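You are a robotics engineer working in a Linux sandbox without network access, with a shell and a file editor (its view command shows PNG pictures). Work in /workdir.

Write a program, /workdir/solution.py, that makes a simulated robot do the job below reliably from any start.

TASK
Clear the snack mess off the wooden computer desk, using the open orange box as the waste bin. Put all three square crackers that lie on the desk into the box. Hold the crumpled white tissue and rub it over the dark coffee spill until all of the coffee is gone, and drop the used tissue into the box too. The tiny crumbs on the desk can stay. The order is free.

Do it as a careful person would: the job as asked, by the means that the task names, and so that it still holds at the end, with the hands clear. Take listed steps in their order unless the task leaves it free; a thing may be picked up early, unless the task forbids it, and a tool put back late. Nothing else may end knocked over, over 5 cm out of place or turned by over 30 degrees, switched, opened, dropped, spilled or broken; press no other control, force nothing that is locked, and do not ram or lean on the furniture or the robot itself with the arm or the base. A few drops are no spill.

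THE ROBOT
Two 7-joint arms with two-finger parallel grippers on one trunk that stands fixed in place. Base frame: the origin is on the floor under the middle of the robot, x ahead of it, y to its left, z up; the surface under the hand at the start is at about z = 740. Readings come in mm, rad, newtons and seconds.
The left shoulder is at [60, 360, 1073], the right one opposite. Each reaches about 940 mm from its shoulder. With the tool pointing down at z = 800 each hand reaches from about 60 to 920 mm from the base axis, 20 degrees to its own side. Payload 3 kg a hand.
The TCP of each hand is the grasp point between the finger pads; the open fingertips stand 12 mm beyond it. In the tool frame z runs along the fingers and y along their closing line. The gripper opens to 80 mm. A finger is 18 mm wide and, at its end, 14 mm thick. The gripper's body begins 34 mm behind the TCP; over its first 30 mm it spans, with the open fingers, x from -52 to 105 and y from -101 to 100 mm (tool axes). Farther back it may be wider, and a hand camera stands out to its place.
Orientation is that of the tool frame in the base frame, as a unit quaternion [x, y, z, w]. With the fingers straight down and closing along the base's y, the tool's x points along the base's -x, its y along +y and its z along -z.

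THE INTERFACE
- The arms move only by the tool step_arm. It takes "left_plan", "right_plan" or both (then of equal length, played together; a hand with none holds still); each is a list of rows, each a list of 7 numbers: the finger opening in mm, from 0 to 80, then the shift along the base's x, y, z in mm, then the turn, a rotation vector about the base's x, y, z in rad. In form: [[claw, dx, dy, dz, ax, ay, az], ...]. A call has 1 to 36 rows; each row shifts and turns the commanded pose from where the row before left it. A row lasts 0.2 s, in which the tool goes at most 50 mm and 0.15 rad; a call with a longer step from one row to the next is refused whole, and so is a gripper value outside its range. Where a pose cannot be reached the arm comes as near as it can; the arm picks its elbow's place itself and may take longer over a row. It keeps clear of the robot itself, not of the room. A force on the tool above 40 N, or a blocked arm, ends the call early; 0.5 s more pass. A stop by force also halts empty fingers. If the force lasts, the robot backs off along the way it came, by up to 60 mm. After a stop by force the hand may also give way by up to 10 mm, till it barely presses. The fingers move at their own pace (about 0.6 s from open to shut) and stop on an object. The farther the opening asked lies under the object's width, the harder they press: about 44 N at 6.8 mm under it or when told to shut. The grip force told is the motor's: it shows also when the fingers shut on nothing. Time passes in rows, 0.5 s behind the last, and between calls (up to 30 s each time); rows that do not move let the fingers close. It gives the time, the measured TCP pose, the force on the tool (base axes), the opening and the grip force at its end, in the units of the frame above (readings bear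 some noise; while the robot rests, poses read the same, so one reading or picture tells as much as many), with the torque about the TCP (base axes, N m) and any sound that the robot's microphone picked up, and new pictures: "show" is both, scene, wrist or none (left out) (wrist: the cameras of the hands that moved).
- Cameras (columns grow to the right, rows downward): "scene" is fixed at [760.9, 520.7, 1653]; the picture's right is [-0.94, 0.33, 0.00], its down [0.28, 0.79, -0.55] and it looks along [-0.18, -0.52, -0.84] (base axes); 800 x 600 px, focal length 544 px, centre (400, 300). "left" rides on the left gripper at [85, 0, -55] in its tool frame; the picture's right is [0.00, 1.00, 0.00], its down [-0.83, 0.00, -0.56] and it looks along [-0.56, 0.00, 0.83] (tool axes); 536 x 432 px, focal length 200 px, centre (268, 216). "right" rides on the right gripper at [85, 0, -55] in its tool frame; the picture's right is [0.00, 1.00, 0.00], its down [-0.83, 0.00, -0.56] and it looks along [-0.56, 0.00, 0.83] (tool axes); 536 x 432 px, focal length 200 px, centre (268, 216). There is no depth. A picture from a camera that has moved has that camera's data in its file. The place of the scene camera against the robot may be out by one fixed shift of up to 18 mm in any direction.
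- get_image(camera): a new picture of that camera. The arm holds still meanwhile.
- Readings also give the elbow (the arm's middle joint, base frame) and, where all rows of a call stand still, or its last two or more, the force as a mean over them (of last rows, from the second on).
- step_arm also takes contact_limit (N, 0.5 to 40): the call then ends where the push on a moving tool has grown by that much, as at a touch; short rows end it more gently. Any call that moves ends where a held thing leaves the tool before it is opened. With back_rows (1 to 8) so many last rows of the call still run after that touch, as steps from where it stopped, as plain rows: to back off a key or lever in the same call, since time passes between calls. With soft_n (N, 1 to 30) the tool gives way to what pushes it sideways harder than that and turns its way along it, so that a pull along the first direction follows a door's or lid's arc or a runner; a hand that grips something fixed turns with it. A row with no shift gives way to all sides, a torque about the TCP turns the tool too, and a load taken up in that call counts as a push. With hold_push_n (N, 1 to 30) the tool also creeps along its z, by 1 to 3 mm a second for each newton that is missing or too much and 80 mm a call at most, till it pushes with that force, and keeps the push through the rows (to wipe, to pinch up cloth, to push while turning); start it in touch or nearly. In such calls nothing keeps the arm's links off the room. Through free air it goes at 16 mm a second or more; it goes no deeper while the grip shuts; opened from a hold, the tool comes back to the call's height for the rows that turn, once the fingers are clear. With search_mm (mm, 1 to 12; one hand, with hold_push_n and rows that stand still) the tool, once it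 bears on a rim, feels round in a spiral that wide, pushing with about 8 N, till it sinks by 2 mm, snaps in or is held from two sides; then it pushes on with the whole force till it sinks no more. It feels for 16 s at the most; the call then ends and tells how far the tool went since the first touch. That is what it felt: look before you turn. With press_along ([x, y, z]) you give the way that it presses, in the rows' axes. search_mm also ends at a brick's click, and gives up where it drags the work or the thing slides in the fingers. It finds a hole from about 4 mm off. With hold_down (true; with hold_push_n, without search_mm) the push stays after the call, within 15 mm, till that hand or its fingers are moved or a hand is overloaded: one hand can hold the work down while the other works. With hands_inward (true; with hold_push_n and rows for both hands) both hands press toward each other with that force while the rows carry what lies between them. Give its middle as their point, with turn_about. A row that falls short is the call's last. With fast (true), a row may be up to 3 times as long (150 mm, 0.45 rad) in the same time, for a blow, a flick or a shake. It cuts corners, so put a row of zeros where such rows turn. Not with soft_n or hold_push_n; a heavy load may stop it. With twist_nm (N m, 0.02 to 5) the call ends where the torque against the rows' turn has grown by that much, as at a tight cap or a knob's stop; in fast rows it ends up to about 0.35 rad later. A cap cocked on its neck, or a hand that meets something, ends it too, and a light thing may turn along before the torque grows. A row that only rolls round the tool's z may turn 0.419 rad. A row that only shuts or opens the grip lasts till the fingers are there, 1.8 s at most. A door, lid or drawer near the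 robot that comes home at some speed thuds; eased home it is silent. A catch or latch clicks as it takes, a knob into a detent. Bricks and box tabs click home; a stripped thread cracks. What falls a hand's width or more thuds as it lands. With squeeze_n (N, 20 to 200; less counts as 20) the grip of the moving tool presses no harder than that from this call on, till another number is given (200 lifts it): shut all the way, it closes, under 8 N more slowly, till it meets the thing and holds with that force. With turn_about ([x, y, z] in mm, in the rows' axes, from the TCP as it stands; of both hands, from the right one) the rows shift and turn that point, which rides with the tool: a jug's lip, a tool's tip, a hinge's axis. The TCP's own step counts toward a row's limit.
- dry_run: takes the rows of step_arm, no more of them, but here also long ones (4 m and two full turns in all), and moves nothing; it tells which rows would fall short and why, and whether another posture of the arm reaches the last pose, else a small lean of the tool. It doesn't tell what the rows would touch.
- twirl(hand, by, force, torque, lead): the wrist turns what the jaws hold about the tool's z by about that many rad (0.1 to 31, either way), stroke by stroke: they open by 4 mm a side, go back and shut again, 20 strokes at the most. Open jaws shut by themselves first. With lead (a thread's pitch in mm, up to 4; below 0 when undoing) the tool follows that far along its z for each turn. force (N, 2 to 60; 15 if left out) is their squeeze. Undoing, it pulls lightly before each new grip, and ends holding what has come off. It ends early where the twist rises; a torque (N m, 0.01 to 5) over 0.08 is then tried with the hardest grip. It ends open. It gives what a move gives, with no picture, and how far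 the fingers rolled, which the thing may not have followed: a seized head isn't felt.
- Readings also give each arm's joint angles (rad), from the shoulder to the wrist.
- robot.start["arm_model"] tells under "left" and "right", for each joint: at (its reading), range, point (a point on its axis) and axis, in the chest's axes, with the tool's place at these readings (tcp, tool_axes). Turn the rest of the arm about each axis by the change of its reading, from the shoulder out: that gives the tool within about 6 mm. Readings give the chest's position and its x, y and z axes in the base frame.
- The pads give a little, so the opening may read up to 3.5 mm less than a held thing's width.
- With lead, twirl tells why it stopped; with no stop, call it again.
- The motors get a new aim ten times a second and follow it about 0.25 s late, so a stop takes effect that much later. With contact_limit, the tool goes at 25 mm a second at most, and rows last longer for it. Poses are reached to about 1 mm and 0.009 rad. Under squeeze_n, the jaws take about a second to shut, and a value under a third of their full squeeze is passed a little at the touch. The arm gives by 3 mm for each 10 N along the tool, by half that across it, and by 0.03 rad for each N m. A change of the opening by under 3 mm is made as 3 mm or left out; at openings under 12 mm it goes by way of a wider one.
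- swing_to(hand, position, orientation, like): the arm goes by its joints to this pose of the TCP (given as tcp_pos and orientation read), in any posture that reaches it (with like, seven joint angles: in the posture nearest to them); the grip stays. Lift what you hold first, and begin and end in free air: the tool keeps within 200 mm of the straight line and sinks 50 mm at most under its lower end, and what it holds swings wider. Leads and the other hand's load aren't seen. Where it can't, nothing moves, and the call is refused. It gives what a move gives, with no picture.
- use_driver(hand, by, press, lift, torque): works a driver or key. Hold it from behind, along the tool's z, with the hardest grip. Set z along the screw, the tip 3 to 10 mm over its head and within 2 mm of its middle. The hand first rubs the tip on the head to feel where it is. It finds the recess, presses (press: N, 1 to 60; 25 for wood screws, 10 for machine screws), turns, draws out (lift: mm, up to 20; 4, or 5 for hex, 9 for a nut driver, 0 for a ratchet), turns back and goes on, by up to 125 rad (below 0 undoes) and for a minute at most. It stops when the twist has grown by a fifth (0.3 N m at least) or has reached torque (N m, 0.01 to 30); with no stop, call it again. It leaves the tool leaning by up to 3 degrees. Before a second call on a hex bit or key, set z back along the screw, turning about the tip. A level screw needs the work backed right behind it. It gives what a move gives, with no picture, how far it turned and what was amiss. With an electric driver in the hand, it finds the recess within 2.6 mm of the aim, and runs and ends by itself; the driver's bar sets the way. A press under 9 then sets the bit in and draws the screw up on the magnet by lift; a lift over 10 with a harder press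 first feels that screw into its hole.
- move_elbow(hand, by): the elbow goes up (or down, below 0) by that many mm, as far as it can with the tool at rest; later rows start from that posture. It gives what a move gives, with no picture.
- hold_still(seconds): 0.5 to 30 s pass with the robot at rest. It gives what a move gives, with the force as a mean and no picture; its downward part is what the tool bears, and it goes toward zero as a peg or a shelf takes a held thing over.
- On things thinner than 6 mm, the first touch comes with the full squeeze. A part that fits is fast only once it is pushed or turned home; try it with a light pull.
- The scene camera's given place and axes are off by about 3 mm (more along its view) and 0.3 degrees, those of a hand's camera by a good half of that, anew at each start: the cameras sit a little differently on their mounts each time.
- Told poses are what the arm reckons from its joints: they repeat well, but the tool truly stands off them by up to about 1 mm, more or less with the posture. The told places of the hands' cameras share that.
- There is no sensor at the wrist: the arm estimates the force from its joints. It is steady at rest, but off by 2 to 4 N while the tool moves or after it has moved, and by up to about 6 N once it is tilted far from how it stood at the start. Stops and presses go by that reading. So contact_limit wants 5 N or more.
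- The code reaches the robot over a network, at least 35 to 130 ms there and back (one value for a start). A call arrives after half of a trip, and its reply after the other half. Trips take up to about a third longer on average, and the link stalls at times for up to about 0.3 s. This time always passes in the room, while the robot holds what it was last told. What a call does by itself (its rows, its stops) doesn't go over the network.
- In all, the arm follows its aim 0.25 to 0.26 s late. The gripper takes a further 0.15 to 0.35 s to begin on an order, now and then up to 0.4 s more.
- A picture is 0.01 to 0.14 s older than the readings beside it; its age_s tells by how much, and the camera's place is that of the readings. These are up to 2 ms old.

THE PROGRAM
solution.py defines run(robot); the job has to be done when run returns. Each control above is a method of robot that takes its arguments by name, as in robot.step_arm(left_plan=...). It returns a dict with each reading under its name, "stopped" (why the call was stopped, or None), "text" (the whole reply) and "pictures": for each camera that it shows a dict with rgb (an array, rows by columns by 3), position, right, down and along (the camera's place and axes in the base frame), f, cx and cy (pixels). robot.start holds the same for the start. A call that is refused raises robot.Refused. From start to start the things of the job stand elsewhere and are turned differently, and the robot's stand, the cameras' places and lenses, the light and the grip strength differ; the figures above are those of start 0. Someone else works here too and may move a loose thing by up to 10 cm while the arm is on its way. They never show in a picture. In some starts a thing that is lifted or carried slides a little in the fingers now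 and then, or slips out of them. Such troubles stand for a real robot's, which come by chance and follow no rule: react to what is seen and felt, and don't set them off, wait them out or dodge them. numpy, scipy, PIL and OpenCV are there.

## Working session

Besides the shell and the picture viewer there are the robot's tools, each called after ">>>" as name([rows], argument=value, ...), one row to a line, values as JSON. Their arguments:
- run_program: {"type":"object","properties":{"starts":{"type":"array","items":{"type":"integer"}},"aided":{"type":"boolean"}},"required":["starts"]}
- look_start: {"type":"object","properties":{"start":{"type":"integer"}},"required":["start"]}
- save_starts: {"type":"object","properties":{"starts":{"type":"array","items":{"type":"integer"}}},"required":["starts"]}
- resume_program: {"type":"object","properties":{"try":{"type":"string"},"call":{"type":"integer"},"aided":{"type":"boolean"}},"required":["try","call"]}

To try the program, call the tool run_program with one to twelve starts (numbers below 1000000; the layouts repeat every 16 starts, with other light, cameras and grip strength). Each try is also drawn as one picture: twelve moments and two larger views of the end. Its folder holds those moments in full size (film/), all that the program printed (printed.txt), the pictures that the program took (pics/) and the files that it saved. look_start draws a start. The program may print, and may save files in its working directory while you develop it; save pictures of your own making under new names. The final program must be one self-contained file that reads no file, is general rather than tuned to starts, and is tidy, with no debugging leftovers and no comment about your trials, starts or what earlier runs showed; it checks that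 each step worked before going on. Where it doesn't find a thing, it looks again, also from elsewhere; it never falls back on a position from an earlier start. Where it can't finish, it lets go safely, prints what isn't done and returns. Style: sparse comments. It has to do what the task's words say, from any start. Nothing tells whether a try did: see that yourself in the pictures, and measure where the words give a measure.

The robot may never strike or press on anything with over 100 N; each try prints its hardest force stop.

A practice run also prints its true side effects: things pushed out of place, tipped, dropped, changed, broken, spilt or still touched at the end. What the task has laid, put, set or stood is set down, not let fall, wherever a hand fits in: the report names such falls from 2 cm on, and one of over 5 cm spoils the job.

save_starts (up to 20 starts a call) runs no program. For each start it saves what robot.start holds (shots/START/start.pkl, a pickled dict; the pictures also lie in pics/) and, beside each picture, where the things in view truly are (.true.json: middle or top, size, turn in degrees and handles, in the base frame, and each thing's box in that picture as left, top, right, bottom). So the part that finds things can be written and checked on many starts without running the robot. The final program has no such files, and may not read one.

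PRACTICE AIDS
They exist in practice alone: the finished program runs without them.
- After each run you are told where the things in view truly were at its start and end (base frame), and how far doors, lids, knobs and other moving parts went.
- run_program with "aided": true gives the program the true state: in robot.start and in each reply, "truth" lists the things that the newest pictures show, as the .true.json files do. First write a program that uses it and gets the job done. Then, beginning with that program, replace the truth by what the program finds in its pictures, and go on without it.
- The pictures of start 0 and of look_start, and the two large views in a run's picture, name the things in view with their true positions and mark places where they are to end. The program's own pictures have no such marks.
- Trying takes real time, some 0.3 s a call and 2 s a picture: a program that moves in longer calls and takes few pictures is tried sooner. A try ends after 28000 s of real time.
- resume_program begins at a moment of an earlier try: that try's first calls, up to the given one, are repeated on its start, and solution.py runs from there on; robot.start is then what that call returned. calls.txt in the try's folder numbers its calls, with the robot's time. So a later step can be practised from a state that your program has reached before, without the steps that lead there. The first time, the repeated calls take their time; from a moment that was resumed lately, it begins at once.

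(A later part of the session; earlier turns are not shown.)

```bash
cd /workdir && ls dev runs && wc -l dev/p*.py && cat dev/p1_geom.py dev/p2_see.py
```

```text
dev:
base.py
build.sh
e1.py
e2.py
e3.py
e4.py
e5.py
e6.py
ends.py
lg.sh
mont.py
p1_geom.py
p2_see.py
p3_hand.py
p4_job.py
p9_log.py
rep.py
st1.py
t2.py
t3.py
t4.py
t5.py
t6.py
t7.py
t8.py
t_plan.py
t_reach.py
t_see.py
u.py

runs:
002_start0
003_start0
004_start0
007_start0
007_start10
007_start15
007_start7
008_start10
009_start10
010_start10
011_start10
012_start10
013_start1
013_start10
013_start15
013_start2
013_start3
013_start45
014_start15
015_start15
016_start100
016_start101
016_start102
016_start103
016_start104
016_start105
016_start107
016_start108
016_start109
016_start110
016_start111
016_start112
017_start15
017_start4
017_start7
017_start9
  149 dev/p1_geom.py
  375 dev/p2_see.py
  160 dev/p3_hand.py
  485 dev/p4_job.py
   63 dev/p9_log.py
 1232 total
"""Clear the desk: crackers into the box, wipe up the coffee, tissue into the box.

The right hand serves the box. The left hand wipes, and sets whatever the right
hand cannot reach down in the middle of the desk. Lengths are mm, angles rad.
"""
import functools
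import itertools
from typing import NamedTuple

import cv2
import numpy as np
from scipy import ndimage, optimize
from scipy.spatial.transform import Rotation

DESK_Z = 740.0
FREE_DEPTH = 440.0  # from the desk's front edge to just before the monitor
WORK_AREA = (480.0, 1060.0, -480.0, 640.0)
CRACKERS = 3
CRACKER_SIZE = np.array([44.0, 44.0, 8.0])
HOLE_PITCH = 11.5
BOX_SIZE = np.array([311.0, 191.0, 116.0])
BOX_WALL = 3.0
RIM_Z = DESK_Z + BOX_SIZE[2]
TRAVEL_Z, LOOK_Z = RIM_Z + 40.0, RIM_Z + 135.0
FINGERTIP = 12.0
FINGER_HALF_WIDTH = 9.0
GRASP_OPENING, PINCH_OPENING = 66.0, 60.0
GENTLE_OPENING = CRACKER_SIZE[0] - 2.5  # about 10 N; crackers are brittle
HAND_OFF_CENTRE = 27.0  # the camera makes the hand wider on one side
WRIST_REACH, WRIST_BACK, WRIST_OFFSET = 719.0, 207.0, 88.0
STILL = (0.0,) * 6
DOWN = [0, 0, -1]


class Trouble(Exception):
    """A step did not work; the hand must be freed and the desk looked at anew."""


def unit(angle):
    return np.array([np.cos(angle), np.sin(angle)])


def bearing(vector):
    return float(np.arctan2(vector[1], vector[0]))


def wrap(angle, period=2 * np.pi):
    return (angle + period / 2) % period - period / 2


def apart(a, b):
    return float(np.hypot(a[0] - b[0], a[1] - b[1]))


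def about_z(angle):
    c, s = np.cos(angle), np.sin(angle)
    return np.array([[c, -s, 0.0], [s, c, 0.0], [0.0, 0.0, 1.0]])


def leaning(lean):
    return Rotation.from_rotvec([lean[1], -lean[0], 0.0]).as_matrix()


class Pose(NamedTuple):
    """Fingers down, turned by yaw, then leant by |lean| so that they point along lean."""
    pos: np.ndarray
    yaw: float = 0.0
    lean: np.ndarray = np.zeros(2)

    @property
    def axes(self):
        return leaning(self.lean) @ about_z(self.yaw) @ np.diag([-1.0, 1.0, -1.0])

    def at_height(self, z):
        return self._replace(pos=np.array([self.pos[0], self.pos[1], z]))

    def over(self, xy):
        return self._replace(pos=np.array([xy[0], xy[1], self.pos[2]]))


class Block:
    """A cuboid."""

    def __init__(self, centre, size, axes=np.eye(3)):
        self.centre = np.array(centre, float)
        self.half = np.array(size, float) / 2
        self.axes = axes

    @classmethod
    def standing(cls, x, y, yaw, size, base=DESK_Z):
        return cls([x, y, base + size[2] / 2], size, about_z(yaw))

    @classmethod
    def spanning(cls, *spans):
        return cls(np.mean(spans, axis=1), np.ptp(spans, axis=1))

    @property
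    def yaw(self):
        return bearing(self.axes[:, 0])

    def placed(self, pos, axes):
        return Block(pos + axes @ self.centre, 2 * self.half, axes @ self.axes)

    def local(self, points):
        return (points - self.centre) @ self.axes

    def distance(self, points):
        return np.linalg.norm(np.maximum(np.abs(self.local(points)) - self.half, 0), axis=-1)

    def hides(self, eye, points, margin):
        start = self.local(eye)
        step = self.local(points) - start + 1e-9
        a, b = (-self.half - margin - start) / step, (self.half + margin - start) / step
        enter, leave = np.minimum(a, b).max(axis=-1), np.maximum(a, b).min(axis=-1)
        return (enter < leave) & (enter < 1) & (leave > 0)

    def outline(self, spacing=12.0):
        """Points round its two z faces."""
        x, y = (np.linspace(-h, h, int(2 * h / spacing) + 2) for h in self.half[:2])
        ring = [(a, b) for a in x for b in y[[0, -1]]] + [(a, b) for a in x[[0, -1]] for b in y[1:-1]]
        points = np.array([(a, b, z) for a, b in ring for z in (-self.half[2], self.half[2])])
        return points @ self.axes.T + self.centre


HAND_BODY = [Block.spanning((-23, 23), (-103, 103), (-105, -34)),
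             Block.spanning((-53, -28), (-17, 17), (-80, -44)),
             Block.spanning((72, 95), (-13, 13), (-95, -49)),
             Block.spanning((95, 107), (-13, 13), (-80, -55)),
             Block.spanning((-32, 32), (-92, 92), (-145, -105)),
             Block.spanning((-45, 45), (-45, 45), (-160, -105))]
HAND_POINTS = np.vstack([block.outline() for block in HAND_BODY])


def finger_blocks(opening):
    gap = opening / 2
    return [Block.spanning((-10, 10), side * np.array(y), z) for side in (1, -1)
            for y, z in (((gap, gap + 15), (-10, FINGERTIP)), ((gap + 3, gap + 28), (-34, -10)))]


@functools.lru_cache
def finger_points(opening):
    return np.vstack([block.outline() for block in finger_blocks(opening)])


def touch_height(tilt):
    """TCP height at which the fingertips meet the desk."""
    return DESK_Z + FINGERTIP * np.cos(tilt) + FINGER_HALF_WIDTH * abs(np.sin(tilt))


class Grid:
    """A level plane sampled in square cells; rows run along x, columns along y."""

    def __init__(self, area, z, cell):
        self.origin, self.cell = np.array([area[0], area[2]], float), cell
        x = area[0] + cell * np.arange(round((area[1] - area[0]) / cell))
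        y = area[2] + cell * np.arange(round((area[3] - area[2]) / cell))
        self.points = np.stack(np.meshgrid(x, y, [z], indexing="ij"), axis=-1)[:, :, 0]

    @classmethod
    def around(cls, centre, radius, z, cell):
        return cls((centre[0] - radius, centre[0] + radius,
                    centre[1] - radius, centre[1] + radius), z, cell)

    def read(self, field, points):
        index = (np.asarray(points)[..., :2] - self.origin) / self.cell
        values = ndimage.map_coordinates(field, index.reshape(-1, 2).T, order=1, mode="nearest")
        return values.reshape(index.shape[:-1])

    def kernel(self, radius, yaw):
        """Coordinates of a filter's cells along and across the direction yaw."""
        n = int(radius / self.cell)
        x, y = np.mgrid[-n:n + 1, -n:n + 1] * self.cell
        return x * np.cos(yaw) + y * np.sin(yaw), y * np.cos(yaw) - x * np.sin(yaw)

    def blobs(self, mask, thinnest):
        """Connected parts of a mask, largest first."""
        size = int(thinnest / self.cell) | 1
        disc = cv2.getStructuringElement(cv2.MORPH_ELLIPSE, (size, size))
        labels, count = ndimage.label(cv2.morphologyEx(mask.astype(np.uint8), cv2.MORPH_OPEN, disc))
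        return sorted((labels == i + 1 for i in range(count)), key=np.sum, reverse=True)

    def area(self, mask):
        return float(mask.sum() * self.cell ** 2)

    def blur(self, field, width):
        return cv2.GaussianBlur(field.astype(np.float32), (0, 0), width / self.cell)

    def shifted(self, field, by):
        matrix = np.float32([[1, 0, -by[1] / self.cell], [0, 1, -by[0] / self.cell]])
        return cv2.warpAffine(field, matrix, field.shape[::-1], borderMode=cv2.BORDER_REPLICATE)

    def peaks(self, score, threshold, spacing):
        """Points where a score peaks above a threshold, highest first."""
        while score.max() > threshold:
            spot = self.points[np.unravel_index(score.argmax(), score.shape)]
            score = score * (np.linalg.norm(self.points - spot, axis=-1) > spacing)
            yield spot

    def creases(self, light):
        """Local strength of edges in their weakest direction; wood grain runs only one way."""
        gx, gy = np.gradient(self.blur(light - self.blur(light, 6), 1.5), self.cell)
        xx, yy, xy = (self.blur(product, 9) for product in (gx * gx, gy * gy, gx * gy))
        return np.sqrt(np.maximum((xx + yy) / 2 - np.hypot((xx - yy) / 2, xy), 0))


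def correlate(field, kernel):
    return cv2.filter2D(field.astype(np.float32), -1, kernel.astype(np.float32),
                        borderType=cv2.BORDER_CONSTANT)


def side_points(pose, halves, offset):
    """Points along the four sides of a rectangle; halves holds each side's distance."""
    sides = []
    for i in range(4):
        normal, along = unit(pose[2] + i * np.pi / 2), unit(pose[2] + (i + 1) * np.pi / 2)
        run = np.linspace(-0.85, 0.85, 40)[:, None] * halves[(i + 1) % 4] * along
        sides.append(pose[:2] + (halves[i] + offset) * normal + run)
    return np.array(sides)


def best_fit(score, pose, shift, turn):
    simplex = np.vstack([pose, pose + np.diag([shift, shift, turn])])
    return optimize.minimize(lambda p: -score(p), pose, method="Nelder-Mead",
                             options=dict(initial_simplex=simplex, xatol=0.05, fatol=1e-3)).x


class View:
    """A picture as log colour ratios (red/green, green/blue, brightness) relative to the wood."""

    def __init__(self, picture, own_parts=()):
        self.focal = float(picture["f"])
        self.middle = np.array([picture["cx"], picture["cy"]], np.float32) - 0.5
        self.eye = np.array(picture["position"], np.float32)
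        self.axes = np.array([picture[key] for key in ("right", "down", "along")], np.float32).T
        smooth = cv2.GaussianBlur(picture["rgb"].astype(np.float32), (0, 0), 0.7)
        red, green, blue = cv2.split(np.log(smooth + 3))
        self.colour = cv2.merge([red - green, green - blue, green])
        clear = np.ones(red.shape, np.uint8)
        for block in own_parts:
            pixels, depth = self.project(block.outline())
            cv2.fillConvexPoly(clear, cv2.convexHull(pixels[depth > 15].astype(np.int32)), 0)
        self.clear = cv2.erode(clear, np.ones((7, 7)), borderValue=0)
        red, yellow, light, seen = self.sample(Grid(WORK_AREA, DESK_Z, 8).points, np.inf)
        wood = seen & (red > 0.1) & (red < 0.45) & (yellow > 0.38) & (yellow < 0.72) & (light > 3.8)
        if wood.sum() < 50:
            raise Trouble("the desk is not in view")
        self.colour -= np.float32([np.median(channel[wood]) for channel in (red, yellow, light)])

    def project(self, points):
        local = (points.astype(np.float32) - self.eye) @ self.axes
        depth = np.maximum(local[..., 2], 1e-3)
        return (self.middle + self.focal * local[..., :2] / depth[..., None]).clip(-2000, 3000), depth

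    def sample(self, points, coarsest=4.0, box=None):
        """The colour ratios at a 2D array of points, and where pixels under coarsest mm show them."""
        pixels, depth = self.project(points)
        pixel_size = np.sqrt(depth ** 3 / np.maximum(self.eye[2] - points[..., 2], 1e-3)) / self.focal
        seen = cv2.remap(self.clear, pixels, None, cv2.INTER_NEAREST) > 0
        seen &= (depth > 1) & (pixel_size < coarsest)
        if box is not None:
            seen[seen] = ~box.hides(self.eye, points[seen], 4.0)
        values = cv2.remap(self.colour, pixels, None, cv2.INTER_LINEAR)
        return values[..., 0], values[..., 1], values[..., 2], seen

    def shows(self, block, box):
        return bool(self.sample(block.outline()[None], 3.0, box)[3].all())


class Desk:
    """The desk top as the hull of the wood in wide views, and the dark things that stand on it."""

    def __init__(self, views, box):
        self.grid = Grid(WORK_AREA, DESK_Z, 4)
        wood, dark = np.zeros((2, *self.grid.points.shape[:2]), bool)
        for view in views:
            red, yellow, light, seen = view.sample(self.grid.points, 6.0, box)
            wood |= seen & (np.abs(red) < 0.15) & (yellow > -0.1) & (yellow < 0.3) & (light > -1.0)
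            dark |= seen & (((light < -0.7) & (red + yellow < -0.3)) | ((light < -1.5) & (yellow < 0.3)))
        parts = self.grid.blobs(wood, 24)
        if not parts:
            raise Trouble("the desk top was not found")
        hull = cv2.convexHull(np.argwhere(parts[0])[:, ::-1].astype(np.int32))
        top = cv2.fillConvexPoly(np.zeros(wood.shape, np.uint8), hull, 1) > 0
        self.inset = ndimage.distance_transform_edt(top) * self.grid.cell
        self.front = self.grid.points[top][:, 0].min()
        dark &= (self.inset > 8) & (self.grid.points[..., 0] > self.front + 40)
        dark = ndimage.binary_opening(dark, np.ones((2, 2)))
        self.room = ndimage.distance_transform_edt(~dark) * self.grid.cell if dark.any() else dark + 1e3

    def margin(self, points):
        return self.grid.read(self.inset, points)

    def clutter_distance(self, points):
        return self.grid.read(self.room, points)


def guess_box(view):
    """Where the rim's outline best matches what is orange."""
    area = (*WORK_AREA[:2], WORK_AREA[2] - 60, 240)
    red, _, light, seen = view.sample(Grid(area, RIM_Z, 2).points, 5.0)
    orange = np.clip(red / 0.3, 0, 1) * (seen & (light > -1.8))
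    orange, grid = cv2.dilate(orange, np.ones((3, 3)))[::3, ::3], Grid(area, RIM_Z, 6)
    best, pose = -np.inf, None
    for yaw in np.radians(np.arange(0, 180, 3)):
        along, across = grid.kernel(192, yaw)
        outside = np.maximum(np.abs(along) - BOX_SIZE[0] / 2, np.abs(across) - BOX_SIZE[1] / 2)
        rim, inside = np.abs(outside + 1) < 4, np.abs(outside + 16) < 4
        match = correlate(orange, rim / rim.sum() - inside / inside.sum())
        cell = np.unravel_index(match.argmax(), match.shape)
        if match[cell] > best:
            best, pose = match[cell], np.array([*grid.points[cell][:2], yaw])
    return pose


def fit_rim(view, guess):
    """The rim's best pose near a guess, and how well each of its sides shows there."""
    grid = Grid.around(guess, 210, RIM_Z, 1.5)
    red, _, light, seen = view.sample(grid.points, 5.0)
    field = np.where(seen, np.minimum(red, 0.6) + 0.25 * light, np.nan)
    halves = np.tile(BOX_SIZE[:2] - BOX_WALL, 2) / 2

    def showing(pose, shifts=0.0):
        rim, inside = (grid.read(field, side_points(pose, halves, offset) + shifts) for offset in (0.0, -5.5))
        return np.nan_to_num(np.tanh((rim - inside) / 0.1))

    shifts = np.array(list(itertools.product(np.arange(-14, 15, 2.0), repeat=2)))
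    best, pose = -np.inf, None
    for yaw in guess[2] + np.radians(np.arange(-4, 5)):
        scores = showing(np.array([*guess[:2], yaw]), shifts[:, None, None]).mean(axis=(1, 2))
        if scores.max() > best:
            best, pose = scores.max(), np.array([*(guess[:2] + shifts[scores.argmax()]), yaw])
    pose = best_fit(lambda p: showing(p).mean(), pose, 1.0, 0.008)
    return pose, showing(pose).mean(axis=1)


def find_box(view, last):
    """The box, if a long and a short side of its rim show, else None; last is where it stood before."""
    fits = [fit_rim(view, guess) for guess in (guess_box(view), np.array([*last.centre[:2], last.yaw]))]
    pose, sides = max(fits, key=lambda fit: fit[1].sum())
    shows = min(sides[::2].max(), sides[1::2].max()) > 0.5 and sides.sum() > 1.7
    return Block.standing(*pose, BOX_SIZE) if shows else None


def box_floor(view, box, margin):
    """A grid on the box's floor, its brightness, and its cells that are this far from the walls."""
    grid = Grid.around(box.centre, 180, DESK_Z + 12, 1.5)
    red, _, light, seen = view.sample(grid.points)
    inside = (np.abs(box.local(grid.points)[..., :2]) < box.half[:2] - margin).all(axis=-1)
    return grid, light + red, seen & inside


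def find_binned(view, box):
    """Places of the crackers in the box, from their sharp outlines on its plain floor."""
    grid, light, inside = box_floor(view, box, BOX_WALL)
    edges = np.clip(light - grid.blur(light, 5), -0.08, 0.08) * inside
    half, score = CRACKER_SIZE[0] / 2, 0.0
    for yaw in np.radians(np.arange(0, 90, 7.5)):
        a, b = grid.kernel(40, yaw)
        sides = []
        for n, t in ((a, b), (-a, b), (b, a), (-b, a)):
            inner, outer = ((np.abs(n - half - d) < 2) & (np.abs(t) < half - 2) for d in (-2.5, 2.5))
            sides.append(correlate(edges, inner / inner.sum() - outer / outer.sum()))
        score = np.maximum(score, np.sort(sides, axis=0)[:3].mean(axis=0))
    return list(grid.peaks(score * inside, 0.07, 30))


def crumpled_area(view, box):
    """How much of the box's floor is covered by creases."""
    grid, light, inside = box_floor(view, box, 15)
    return grid.area(inside & (grid.creases(light) > 0.012))


def crackers_by_holes(view, box):
    """Crackers near the camera, from the three rows of holes in their tops."""
    ahead = view.eye + view.axes[:, 2] * 0.6 * (view.eye[2] - DESK_Z)
    grid = Grid.around(ahead, 180, DESK_Z + CRACKER_SIZE[2], 1.0)
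    _, _, light, seen = view.sample(grid.points, 1.8, box)
    light = grid.blur(light, 0.6)
    around = [grid.shifted(light, 2.8 * unit(a)) + grid.shifted(light, -2.8 * unit(a))
              for a in np.arange(4) * np.pi / 4]
    dots = np.clip(np.min(around, axis=0) / 2 - light, -0.02, 0.12) * seen
    wide = cv2.dilate(dots, np.ones((2, 2)))
    layout = HOLE_PITCH * np.array(list(itertools.product((-1, 0, 1), repeat=2)))

    def holes(pose):
        return pose[:2] + layout @ about_z(pose[2])[:2, :2].T

    def faintest(values):
        return np.sort(values, axis=0)[:3].mean(axis=0)

    yaws, found = np.radians(np.arange(0, 90, 6)), []
    scores = [faintest([grid.shifted(wide, by) for by in holes(np.array([0, 0, yaw]))]) for yaw in yaws]
    for spot in grid.peaks(np.max(scores, axis=0), 0.018, 35):
        yaw = yaws[np.argmax([grid.read(score, spot) for score in scores])]
        pose = best_fit(lambda p: grid.read(dots, holes(p)).mean(), np.array([*spot[:2], yaw]), 0.7, 0.04)
        if faintest(grid.read(dots, holes(pose))) > 0.018:
            found.append(Block.standing(*pose, CRACKER_SIZE))
    return found


def square_scores(grid, field, usable):
    """How much a cracker-sized square at each cell stands out from all its four sides."""
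    half, usable = CRACKER_SIZE[0] / 2, usable.astype(np.float32)

    def mean(kernel):
        cover = correlate(usable, kernel / kernel.sum())
        return correlate(field * usable, kernel / kernel.sum()) / np.maximum(cover, 0.2), cover

    scores = []
    for yaw in np.radians(np.arange(0, 90, 15)):
        a, b = grid.kernel(42, yaw)
        quarters = [mean((np.abs(a - i * half / 2) < half / 2 - 1) & (np.abs(b - j * half / 2) < half / 2 - 1))
                    for i in (1, -1) for j in (1, -1)]
        inside, cover = np.array(quarters).swapaxes(0, 1)
        strips = np.sort([mean((np.abs(n - half - 8) < 4) & (np.abs(t) < half - 2))[0]
                          for n, t in ((a, b), (-a, b), (b, a), (-b, a))], axis=0)
        score = (inside.min(axis=0) + inside.mean(axis=0)) / 2 - 0.65 * strips[2] - 0.35 * strips[3]
        scores.append(score * (cover.min(axis=0) > 0.7))
    return np.max(scores, axis=0)


def crackers_by_colour(view, desk, box):
    """Crackers as squares that are a little yellower than any plank."""
    def measure(points):
        red, yellow, light, seen = view.sample(points, box=box)
        wet = ndimage.binary_dilation((red > 0.3) | (yellow > 0.62))
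        usable = seen & ~wet & (light > -1.6) & (yellow > -0.16) & (desk.margin(points) > 0)
        return np.clip(yellow - 0.4 * red, -0.04, 0.2), usable

    area = (desk.front - 20, desk.front + FREE_DEPTH - 20, *WORK_AREA[2:])
    grid, found = Grid(area, DESK_Z + CRACKER_SIZE[2] / 2, 3), []
    for spot in grid.peaks(square_scores(grid, *measure(grid.points)), 0.07, 40):
        near = Grid.around(spot, 48, spot[2], 1)
        field = near.blur(np.multiply(*measure(near.points)), 1.3)
        # Seen at a slant, the cracker's sides widen its outline.
        slant = (view.eye - spot)[:2] / (view.eye - spot)[2] * CRACKER_SIZE[2] / 2

        def edges(p):
            halves = [CRACKER_SIZE[0] / 2 + abs(unit(p[2] + i * np.pi / 2) @ slant) for i in range(4)]
            return (near.read(field, side_points(p, halves, -2.5))
                    - near.read(field, side_points(p, halves, 2.5))).mean()

        start = max((np.array([*spot[:2], yaw]) for yaw in np.radians(np.arange(0, 90, 10))), key=edges)
        pose = best_fit(edges, start, 2.0, 0.08)
        if edges(pose) > 0.05:
            found.append(Block.standing(*pose, CRACKER_SIZE))
    return found


def find_crackers(view, desk, box):
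    """The crackers that lie on the desk."""
    found = []
    for cracker in crackers_by_holes(view, box) + crackers_by_colour(view, desk, box):
        on_desk = desk.margin(cracker.centre) > 0 and cracker.centre[0] < desk.front + FREE_DEPTH
        if on_desk and box.distance(cracker.centre) > 12 and all(apart(cracker.centre, other.centre) > 30 for other in found):
            found.append(cracker)
    return found


def is_coffee(red, yellow, light):
    return (red > 0.17) & (yellow > 0.45) & (light < -0.4)


def find_coffee(view, desk, box):
    """Points of the spill, a dark brown core with thinner coffee round it, or None."""
    grid = Grid(WORK_AREA, DESK_Z, 2)
    red, yellow, light, seen = view.sample(grid.points, box=box)
    seen &= (desk.margin(grid.points) > 4) & (box.distance(grid.points) > 12)
    for blob in grid.blobs(seen & (yellow > 0.16) & (light < -0.3), 14):
        if grid.area(blob) < 16000 and grid.area(blob & is_coffee(red, yellow, light)) > 300:
            return grid.points[blob][:, :2]
    return None


def find_film(view, other, centre, desk, box):
    """Points round the spill that are more coffee-coloured in one view than in the other."""
    grid = Grid.around(centre, 100, DESK_Z, 1.5)
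    (_, yellow, _, seen), (_, other_yellow, _, other_seen) = (v.sample(grid.points, box=box) for v in (view, other))
    usable = seen & other_seen & (desk.margin(grid.points) > 12)
    if usable.mean() < 0.3:
        raise Trouble("the spill's place is not in view")
    change = yellow - other_yellow
    change = grid.blur(np.clip(change - np.median(change[usable]), -0.06, 0.2) * usable, 3.5)
    noise = 1.5 * np.median(np.abs(change[usable]))
    stains = [blob for blob in grid.blobs(change > max(0.02, 3 * noise), 7) if grid.area(blob) > 120]
    return np.vstack([np.empty((0, 3))] + [grid.points[blob] for blob in stains])[:, :2]


def find_clean_tissue(view, desk, box):
    """Points of the white tissue on the desk, or None."""
    grid = Grid(WORK_AREA, DESK_Z + 6, 2)
    red, yellow, light, seen = view.sample(grid.points, 5.0, box)
    # Sheen makes wood pale too, but only at a low angle and without a sharp outline.
    steep = np.linalg.norm(grid.points - view.eye, axis=-1) < 2.2 * (view.eye[2] - DESK_Z)
    usable = seen & steep & (desk.margin(grid.points) > 8) & (box.distance(grid.points) > 3)
    usable &= (desk.clutter_distance(grid.points) > 0) & (light > -0.8)
    pale = -red - yellow
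    slopes = [np.hypot(*np.gradient(grid.blur(field, 1.5), grid.cell)) for field in (pale, light / 2)]
    sharpness = ndimage.maximum_filter(np.hypot(*slopes), 5)
    for white in (pale > 0.2, pale > 0.33):
        for blob in grid.blobs(ndimage.binary_closing(white & usable, np.ones((3, 3))), 20):
            points = grid.points[blob][:, :2]
            outline = ndimage.binary_dilation(blob) & ~blob
            if (2500 < grid.area(blob) < 38000 and np.median(light[blob]) > -0.7
                    and np.median(sharpness[outline]) > 0.018
                    and (desk.clutter_distance(grid.points[outline]) < 10).mean() < 0.25
                    and points[:, 1].mean() > box.centre[1] - box.half[1]):
                return points
    return None


def find_used_tissue(view, desk, box):
    """Points of the tissue on the desk, or None. Soaked, it has the wood's colour, but it is creased."""
    grid = Grid(WORK_AREA, DESK_Z + 10, 2)
    red, yellow, light, seen = view.sample(grid.points, 5.0, box)
    room = np.min([desk.margin(grid.points), box.distance(grid.points), desk.clutter_distance(grid.points)], axis=0)
    usable = seen & (room > 4) & (grid.points[..., 0] < desk.front + FREE_DEPTH - 40)
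    usable = ndimage.distance_transform_edt(usable) * grid.cell > 16
    for blob in grid.blobs(ndimage.binary_fill_holes(usable & (grid.creases(light) > 0.007)), 30):
        points = grid.points[blob][:, :2]
        if (grid.area(blob) > 5000 and is_coffee(red, yellow, light)[blob].mean() < 0.15
                and points[:, 1].mean() > box.centre[1] - box.half[1]):
            return points
    return find_clean_tissue(view, desk, box)
```

```bash
cd /workdir && cat dev/p3_hand.py dev/build.sh dev/e6.py
```

```text
def steps_between(start, goal, stride):
    """Rows of (shift, turn) from one pose to another."""
    shift = goal.pos - start.pos
    turn = abs(goal.yaw - start.yaw) + np.linalg.norm(goal.lean - start.lean)
    count = int(max(np.linalg.norm(shift) / stride, turn / 0.14)) + 1
    axes = [Pose(goal.pos, start.yaw + t * (goal.yaw - start.yaw),
                 start.lean + t * (goal.lean - start.lean)).axes for t in np.linspace(0, 1, count + 1)]
    return [(*(shift / count), *Rotation.from_matrix(b @ a.T).as_rotvec()) for a, b in itertools.pairwise(axes)]


class Hand:
    def __init__(self, robot, name):
        self.robot, self.name = robot, name
        self.side = 1 if name == "left" else -1
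        self.shoulder = np.add(robot.start["arm_model"][name]["point"][1], robot.start["chest position"])
        self.rest = Pose(np.array([520.0, 400.0 * self.side, 1020.0]))
        self.claw = 80.0
        self.taken_at = None
        self.read(robot.start)

    @property
    def holding(self):
        return self.taken_at is not None

    def read(self, reply):
        pos = np.array(reply[self.name + "_tcp_pos"], float)
        self.axes = Rotation.from_quat(reply[self.name + "_orientation"]).as_matrix()
        self.opening, self.squeeze = reply[self.name + "_opening"], reply[self.name + "_grip_force"]
        self.has_hold = self.opening > 0.6 and (self.claw == 0 or self.squeeze > 1.5)
        fingers = self.axes[:, 2]
        lean = np.arccos(np.clip(-fingers[2], -1, 1)) * unit(bearing(fingers))
        yaw = bearing(-(leaning(lean).T @ self.axes)[:, 0])
        # The last joint tells which way round the hand has turned.
        about = self.azimuth(pos) + self.side * reply[self.name + "_joint angles"][6]
        self.pose = Pose(pos, about + wrap(yaw - about), lean)

    def azimuth(self, pos):
        return bearing(pos[:2] - self.shoulder[:2])

    def yaws(self, pos, first, period):
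        """All of first + k * period that the wrist can turn to at pos."""
        azimuth = self.azimuth(pos)
        count = int(2 * np.pi / period) + 1
        yaws = wrap(first, period) + period * np.arange(-count, count + 1)
        return [yaw for yaw in yaws if -3.45 < self.side * (yaw - azimuth) < 1.85]

    def wrist(self, pos, axes):
        """Place of the wrist joint with the arm stretched toward the tool."""
        fingers = axes[:, 2]
        flange = pos - WRIST_BACK * fingers
        out = flange - self.shoulder
        out -= (out @ fingers) * fingers
        return flange - WRIST_OFFSET * out / np.linalg.norm(out)

    def slack(self, pose):
        return WRIST_REACH - np.linalg.norm(self.wrist(pose.pos, pose.axes) - self.shoulder)

    def within_reach(self, pose, slack=15):
        """The pose, drawn toward the shoulder as far as needed."""
        while self.slack(pose) < slack:
            pose = pose.over(pose.pos[:2] - 5 * unit(self.azimuth(pose.pos)))
        return pose

    def view(self, picture=None):
        picture = picture or self.robot.get_image(camera=self.name)["pictures"][self.name]
        parts = HAND_BODY[:1] + finger_blocks(self.opening)
        return View(picture, [block.placed(self.pose.pos, self.axes) for block in parts])

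    def send(self, steps, **options):
        rows = [[float(value) for value in (self.claw, *step)] for step in steps]
        try:
            reply = self.robot.step_arm(**{self.name + "_plan": rows}, **options)
        except self.robot.Refused as refusal:
            raise Trouble(f"a move was refused: {refusal}") from refusal
        self.read(reply)
        return reply["stopped"]

    def play(self, steps, **options):
        """Run rows, minding what is held; returns why they were cut short, or None."""
        for i in range(0, len(steps), 36):
            stopped = self.send(steps[i:i + 36], **options)
            if self.holding and (not self.has_hold or "left the tool" in (stopped or "")):
                self.send([STILL] * 3)
                if not self.has_hold:
                    self.taken_at = None
                    raise Trouble(f"the {self.name} hand lost what it held")
            if stopped:
                return stopped
        return None

    def is_at(self, goal, within):
        turn = Rotation.from_matrix(goal.axes @ self.axes.T).magnitude()
        return np.linalg.norm(goal.pos - self.pose.pos) < within and turn < within / 100

    def move(self, goal, stride=45.0):
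        for _ in range(3):
            stopped = self.play(steps_between(self.pose, goal, stride))
            if self.is_at(goal, 5):
                return
            if stopped and "force" in stopped:
                break
        raise Trouble(f"the {self.name} hand did not get where it was sent ({stopped})")

    def feel(self, goal):
        """Go down, creeping the last stretch, and stop at a touch; returns the way that is left."""
        for _ in range(4):
            before = self.pose.pos[2]
            near = goal.at_height(min(goal.pos[2] + 16, before))
            self.play(steps_between(self.pose, near, 45.0) + steps_between(near, goal, 1.5), contact_limit=6)
            left = self.pose.pos[2] - goal.pos[2]
            # The force reading wanders, so a touch counts only when it comes again at the same height.
            if left < 6.5 or before - self.pose.pos[2] < 3:
                break
            self.move(self.pose.at_height(self.pose.pos[2] + 1.5))
        return left

    def lift_off(self):
        """Rise until the fingertips are just clear of what they touch; the arm is springy."""
        clear = self.pose.at_height(self.pose.pos[2] + 1.4)
        for _ in range(6):
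            self.move(clear)
            if self.pose.pos[2] > clear.pos[2] - 0.6:
                return
        raise Trouble(f"the {self.name} hand did not come clear of the desk")

    def rise(self, z=TRAVEL_Z):
        if self.pose.pos[2] < z - 5:
            self.move(self.within_reach(self.pose.at_height(z), 0), 35.0)

    def travel(self, goal):
        """Go to a pose by way of the free air above the box's rim."""
        if self.is_at(goal, 3):
            return
        self.rise()
        self.move(goal.at_height(max(goal.pos[2], TRAVEL_Z)))
        if goal.pos[2] < TRAVEL_Z:
            self.move(goal)

    def take(self, claw, **options):
        self.claw = claw
        self.send([STILL] * 2, **options)
        if not self.has_hold:
            raise Trouble(f"the {self.name} hand closed on nothing")
        self.taken_at = self.pose

    def release(self, claw):
        self.claw, self.taken_at = min(claw, 80.0), None
        self.send([STILL] * 2)

    def get_clear(self):
        """Put back what is held, open the fingers and rise."""
        if self.holding:
            if apart(self.pose.pos, self.taken_at.pos) > 5:
                self.travel(self.taken_at.at_height(DESK_Z + 45))
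            self.feel(self.taken_at)
        if self.holding or self.claw < PINCH_OPENING:
            self.release(GRASP_OPENING)
        self.rise()


cd /workdir; cat dev/p1_geom.py dev/p2_see.py dev/p3_hand.py dev/p4_job.py $1 > solution.py


def run(robot):
    job = Job(robot)
    job.survey()
    far = max(job.crackers, key=lambda c: apart(c.centre, job.left.shoulder))
    if apart(far.centre, job.left.shoulder) > 865:
        c, hand = far, job.left
        target = hand.shoulder[:2] + 892 * unit(hand.azimuth(c.centre))
        c2 = Block.standing(*target, c.yaw, CRACKER_SIZE)
        touch = job.plan_drag(hand, c2)[1]
        shift = target - c.centre[:2]
    else:
        c, hand = min(job.crackers, key=lambda c: job.box.distance(c.centre)), job.left
        shift = np.array([0, -(job.box.distance(c.centre) - 32)])
        touch = job.plan_drag(hand, Block.standing(*(c.centre[:2] + shift), c.yaw, CRACKER_SIZE))[1]
    goal = touch
    touch = touch.over(touch.pos[:2] - shift)
    print("setup", c.centre, shift, touch)
    job.plan_relay = lambda *a: goal
    job.make_room(hand)
    job.drag_cracker(hand, c, touch)
    del job.plan_relay
    near = c.centre[:2] + shift
    job.crackers = [min(job.crackers, key=lambda k: apart(k.centre, near))]
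    note = job.note_crackers
    keep = job.crackers[0]
    others = [t["centre"] for t in robot.start["truth"] if t["name"] == "cracker" and apart(t["centre"], c.centre) > 20]

    def only(view):
        note(view)
        job.crackers = [k for k in job.crackers if all(apart(k.centre, o) > 25 for o in others)]
    job.note_crackers = only
    for i in range(6):
        job.attempt(job.clear_crackers, 1)
        print("step", i, [k.centre.round() for k in job.crackers], job.delivered)
        if job.delivered:
            break
```

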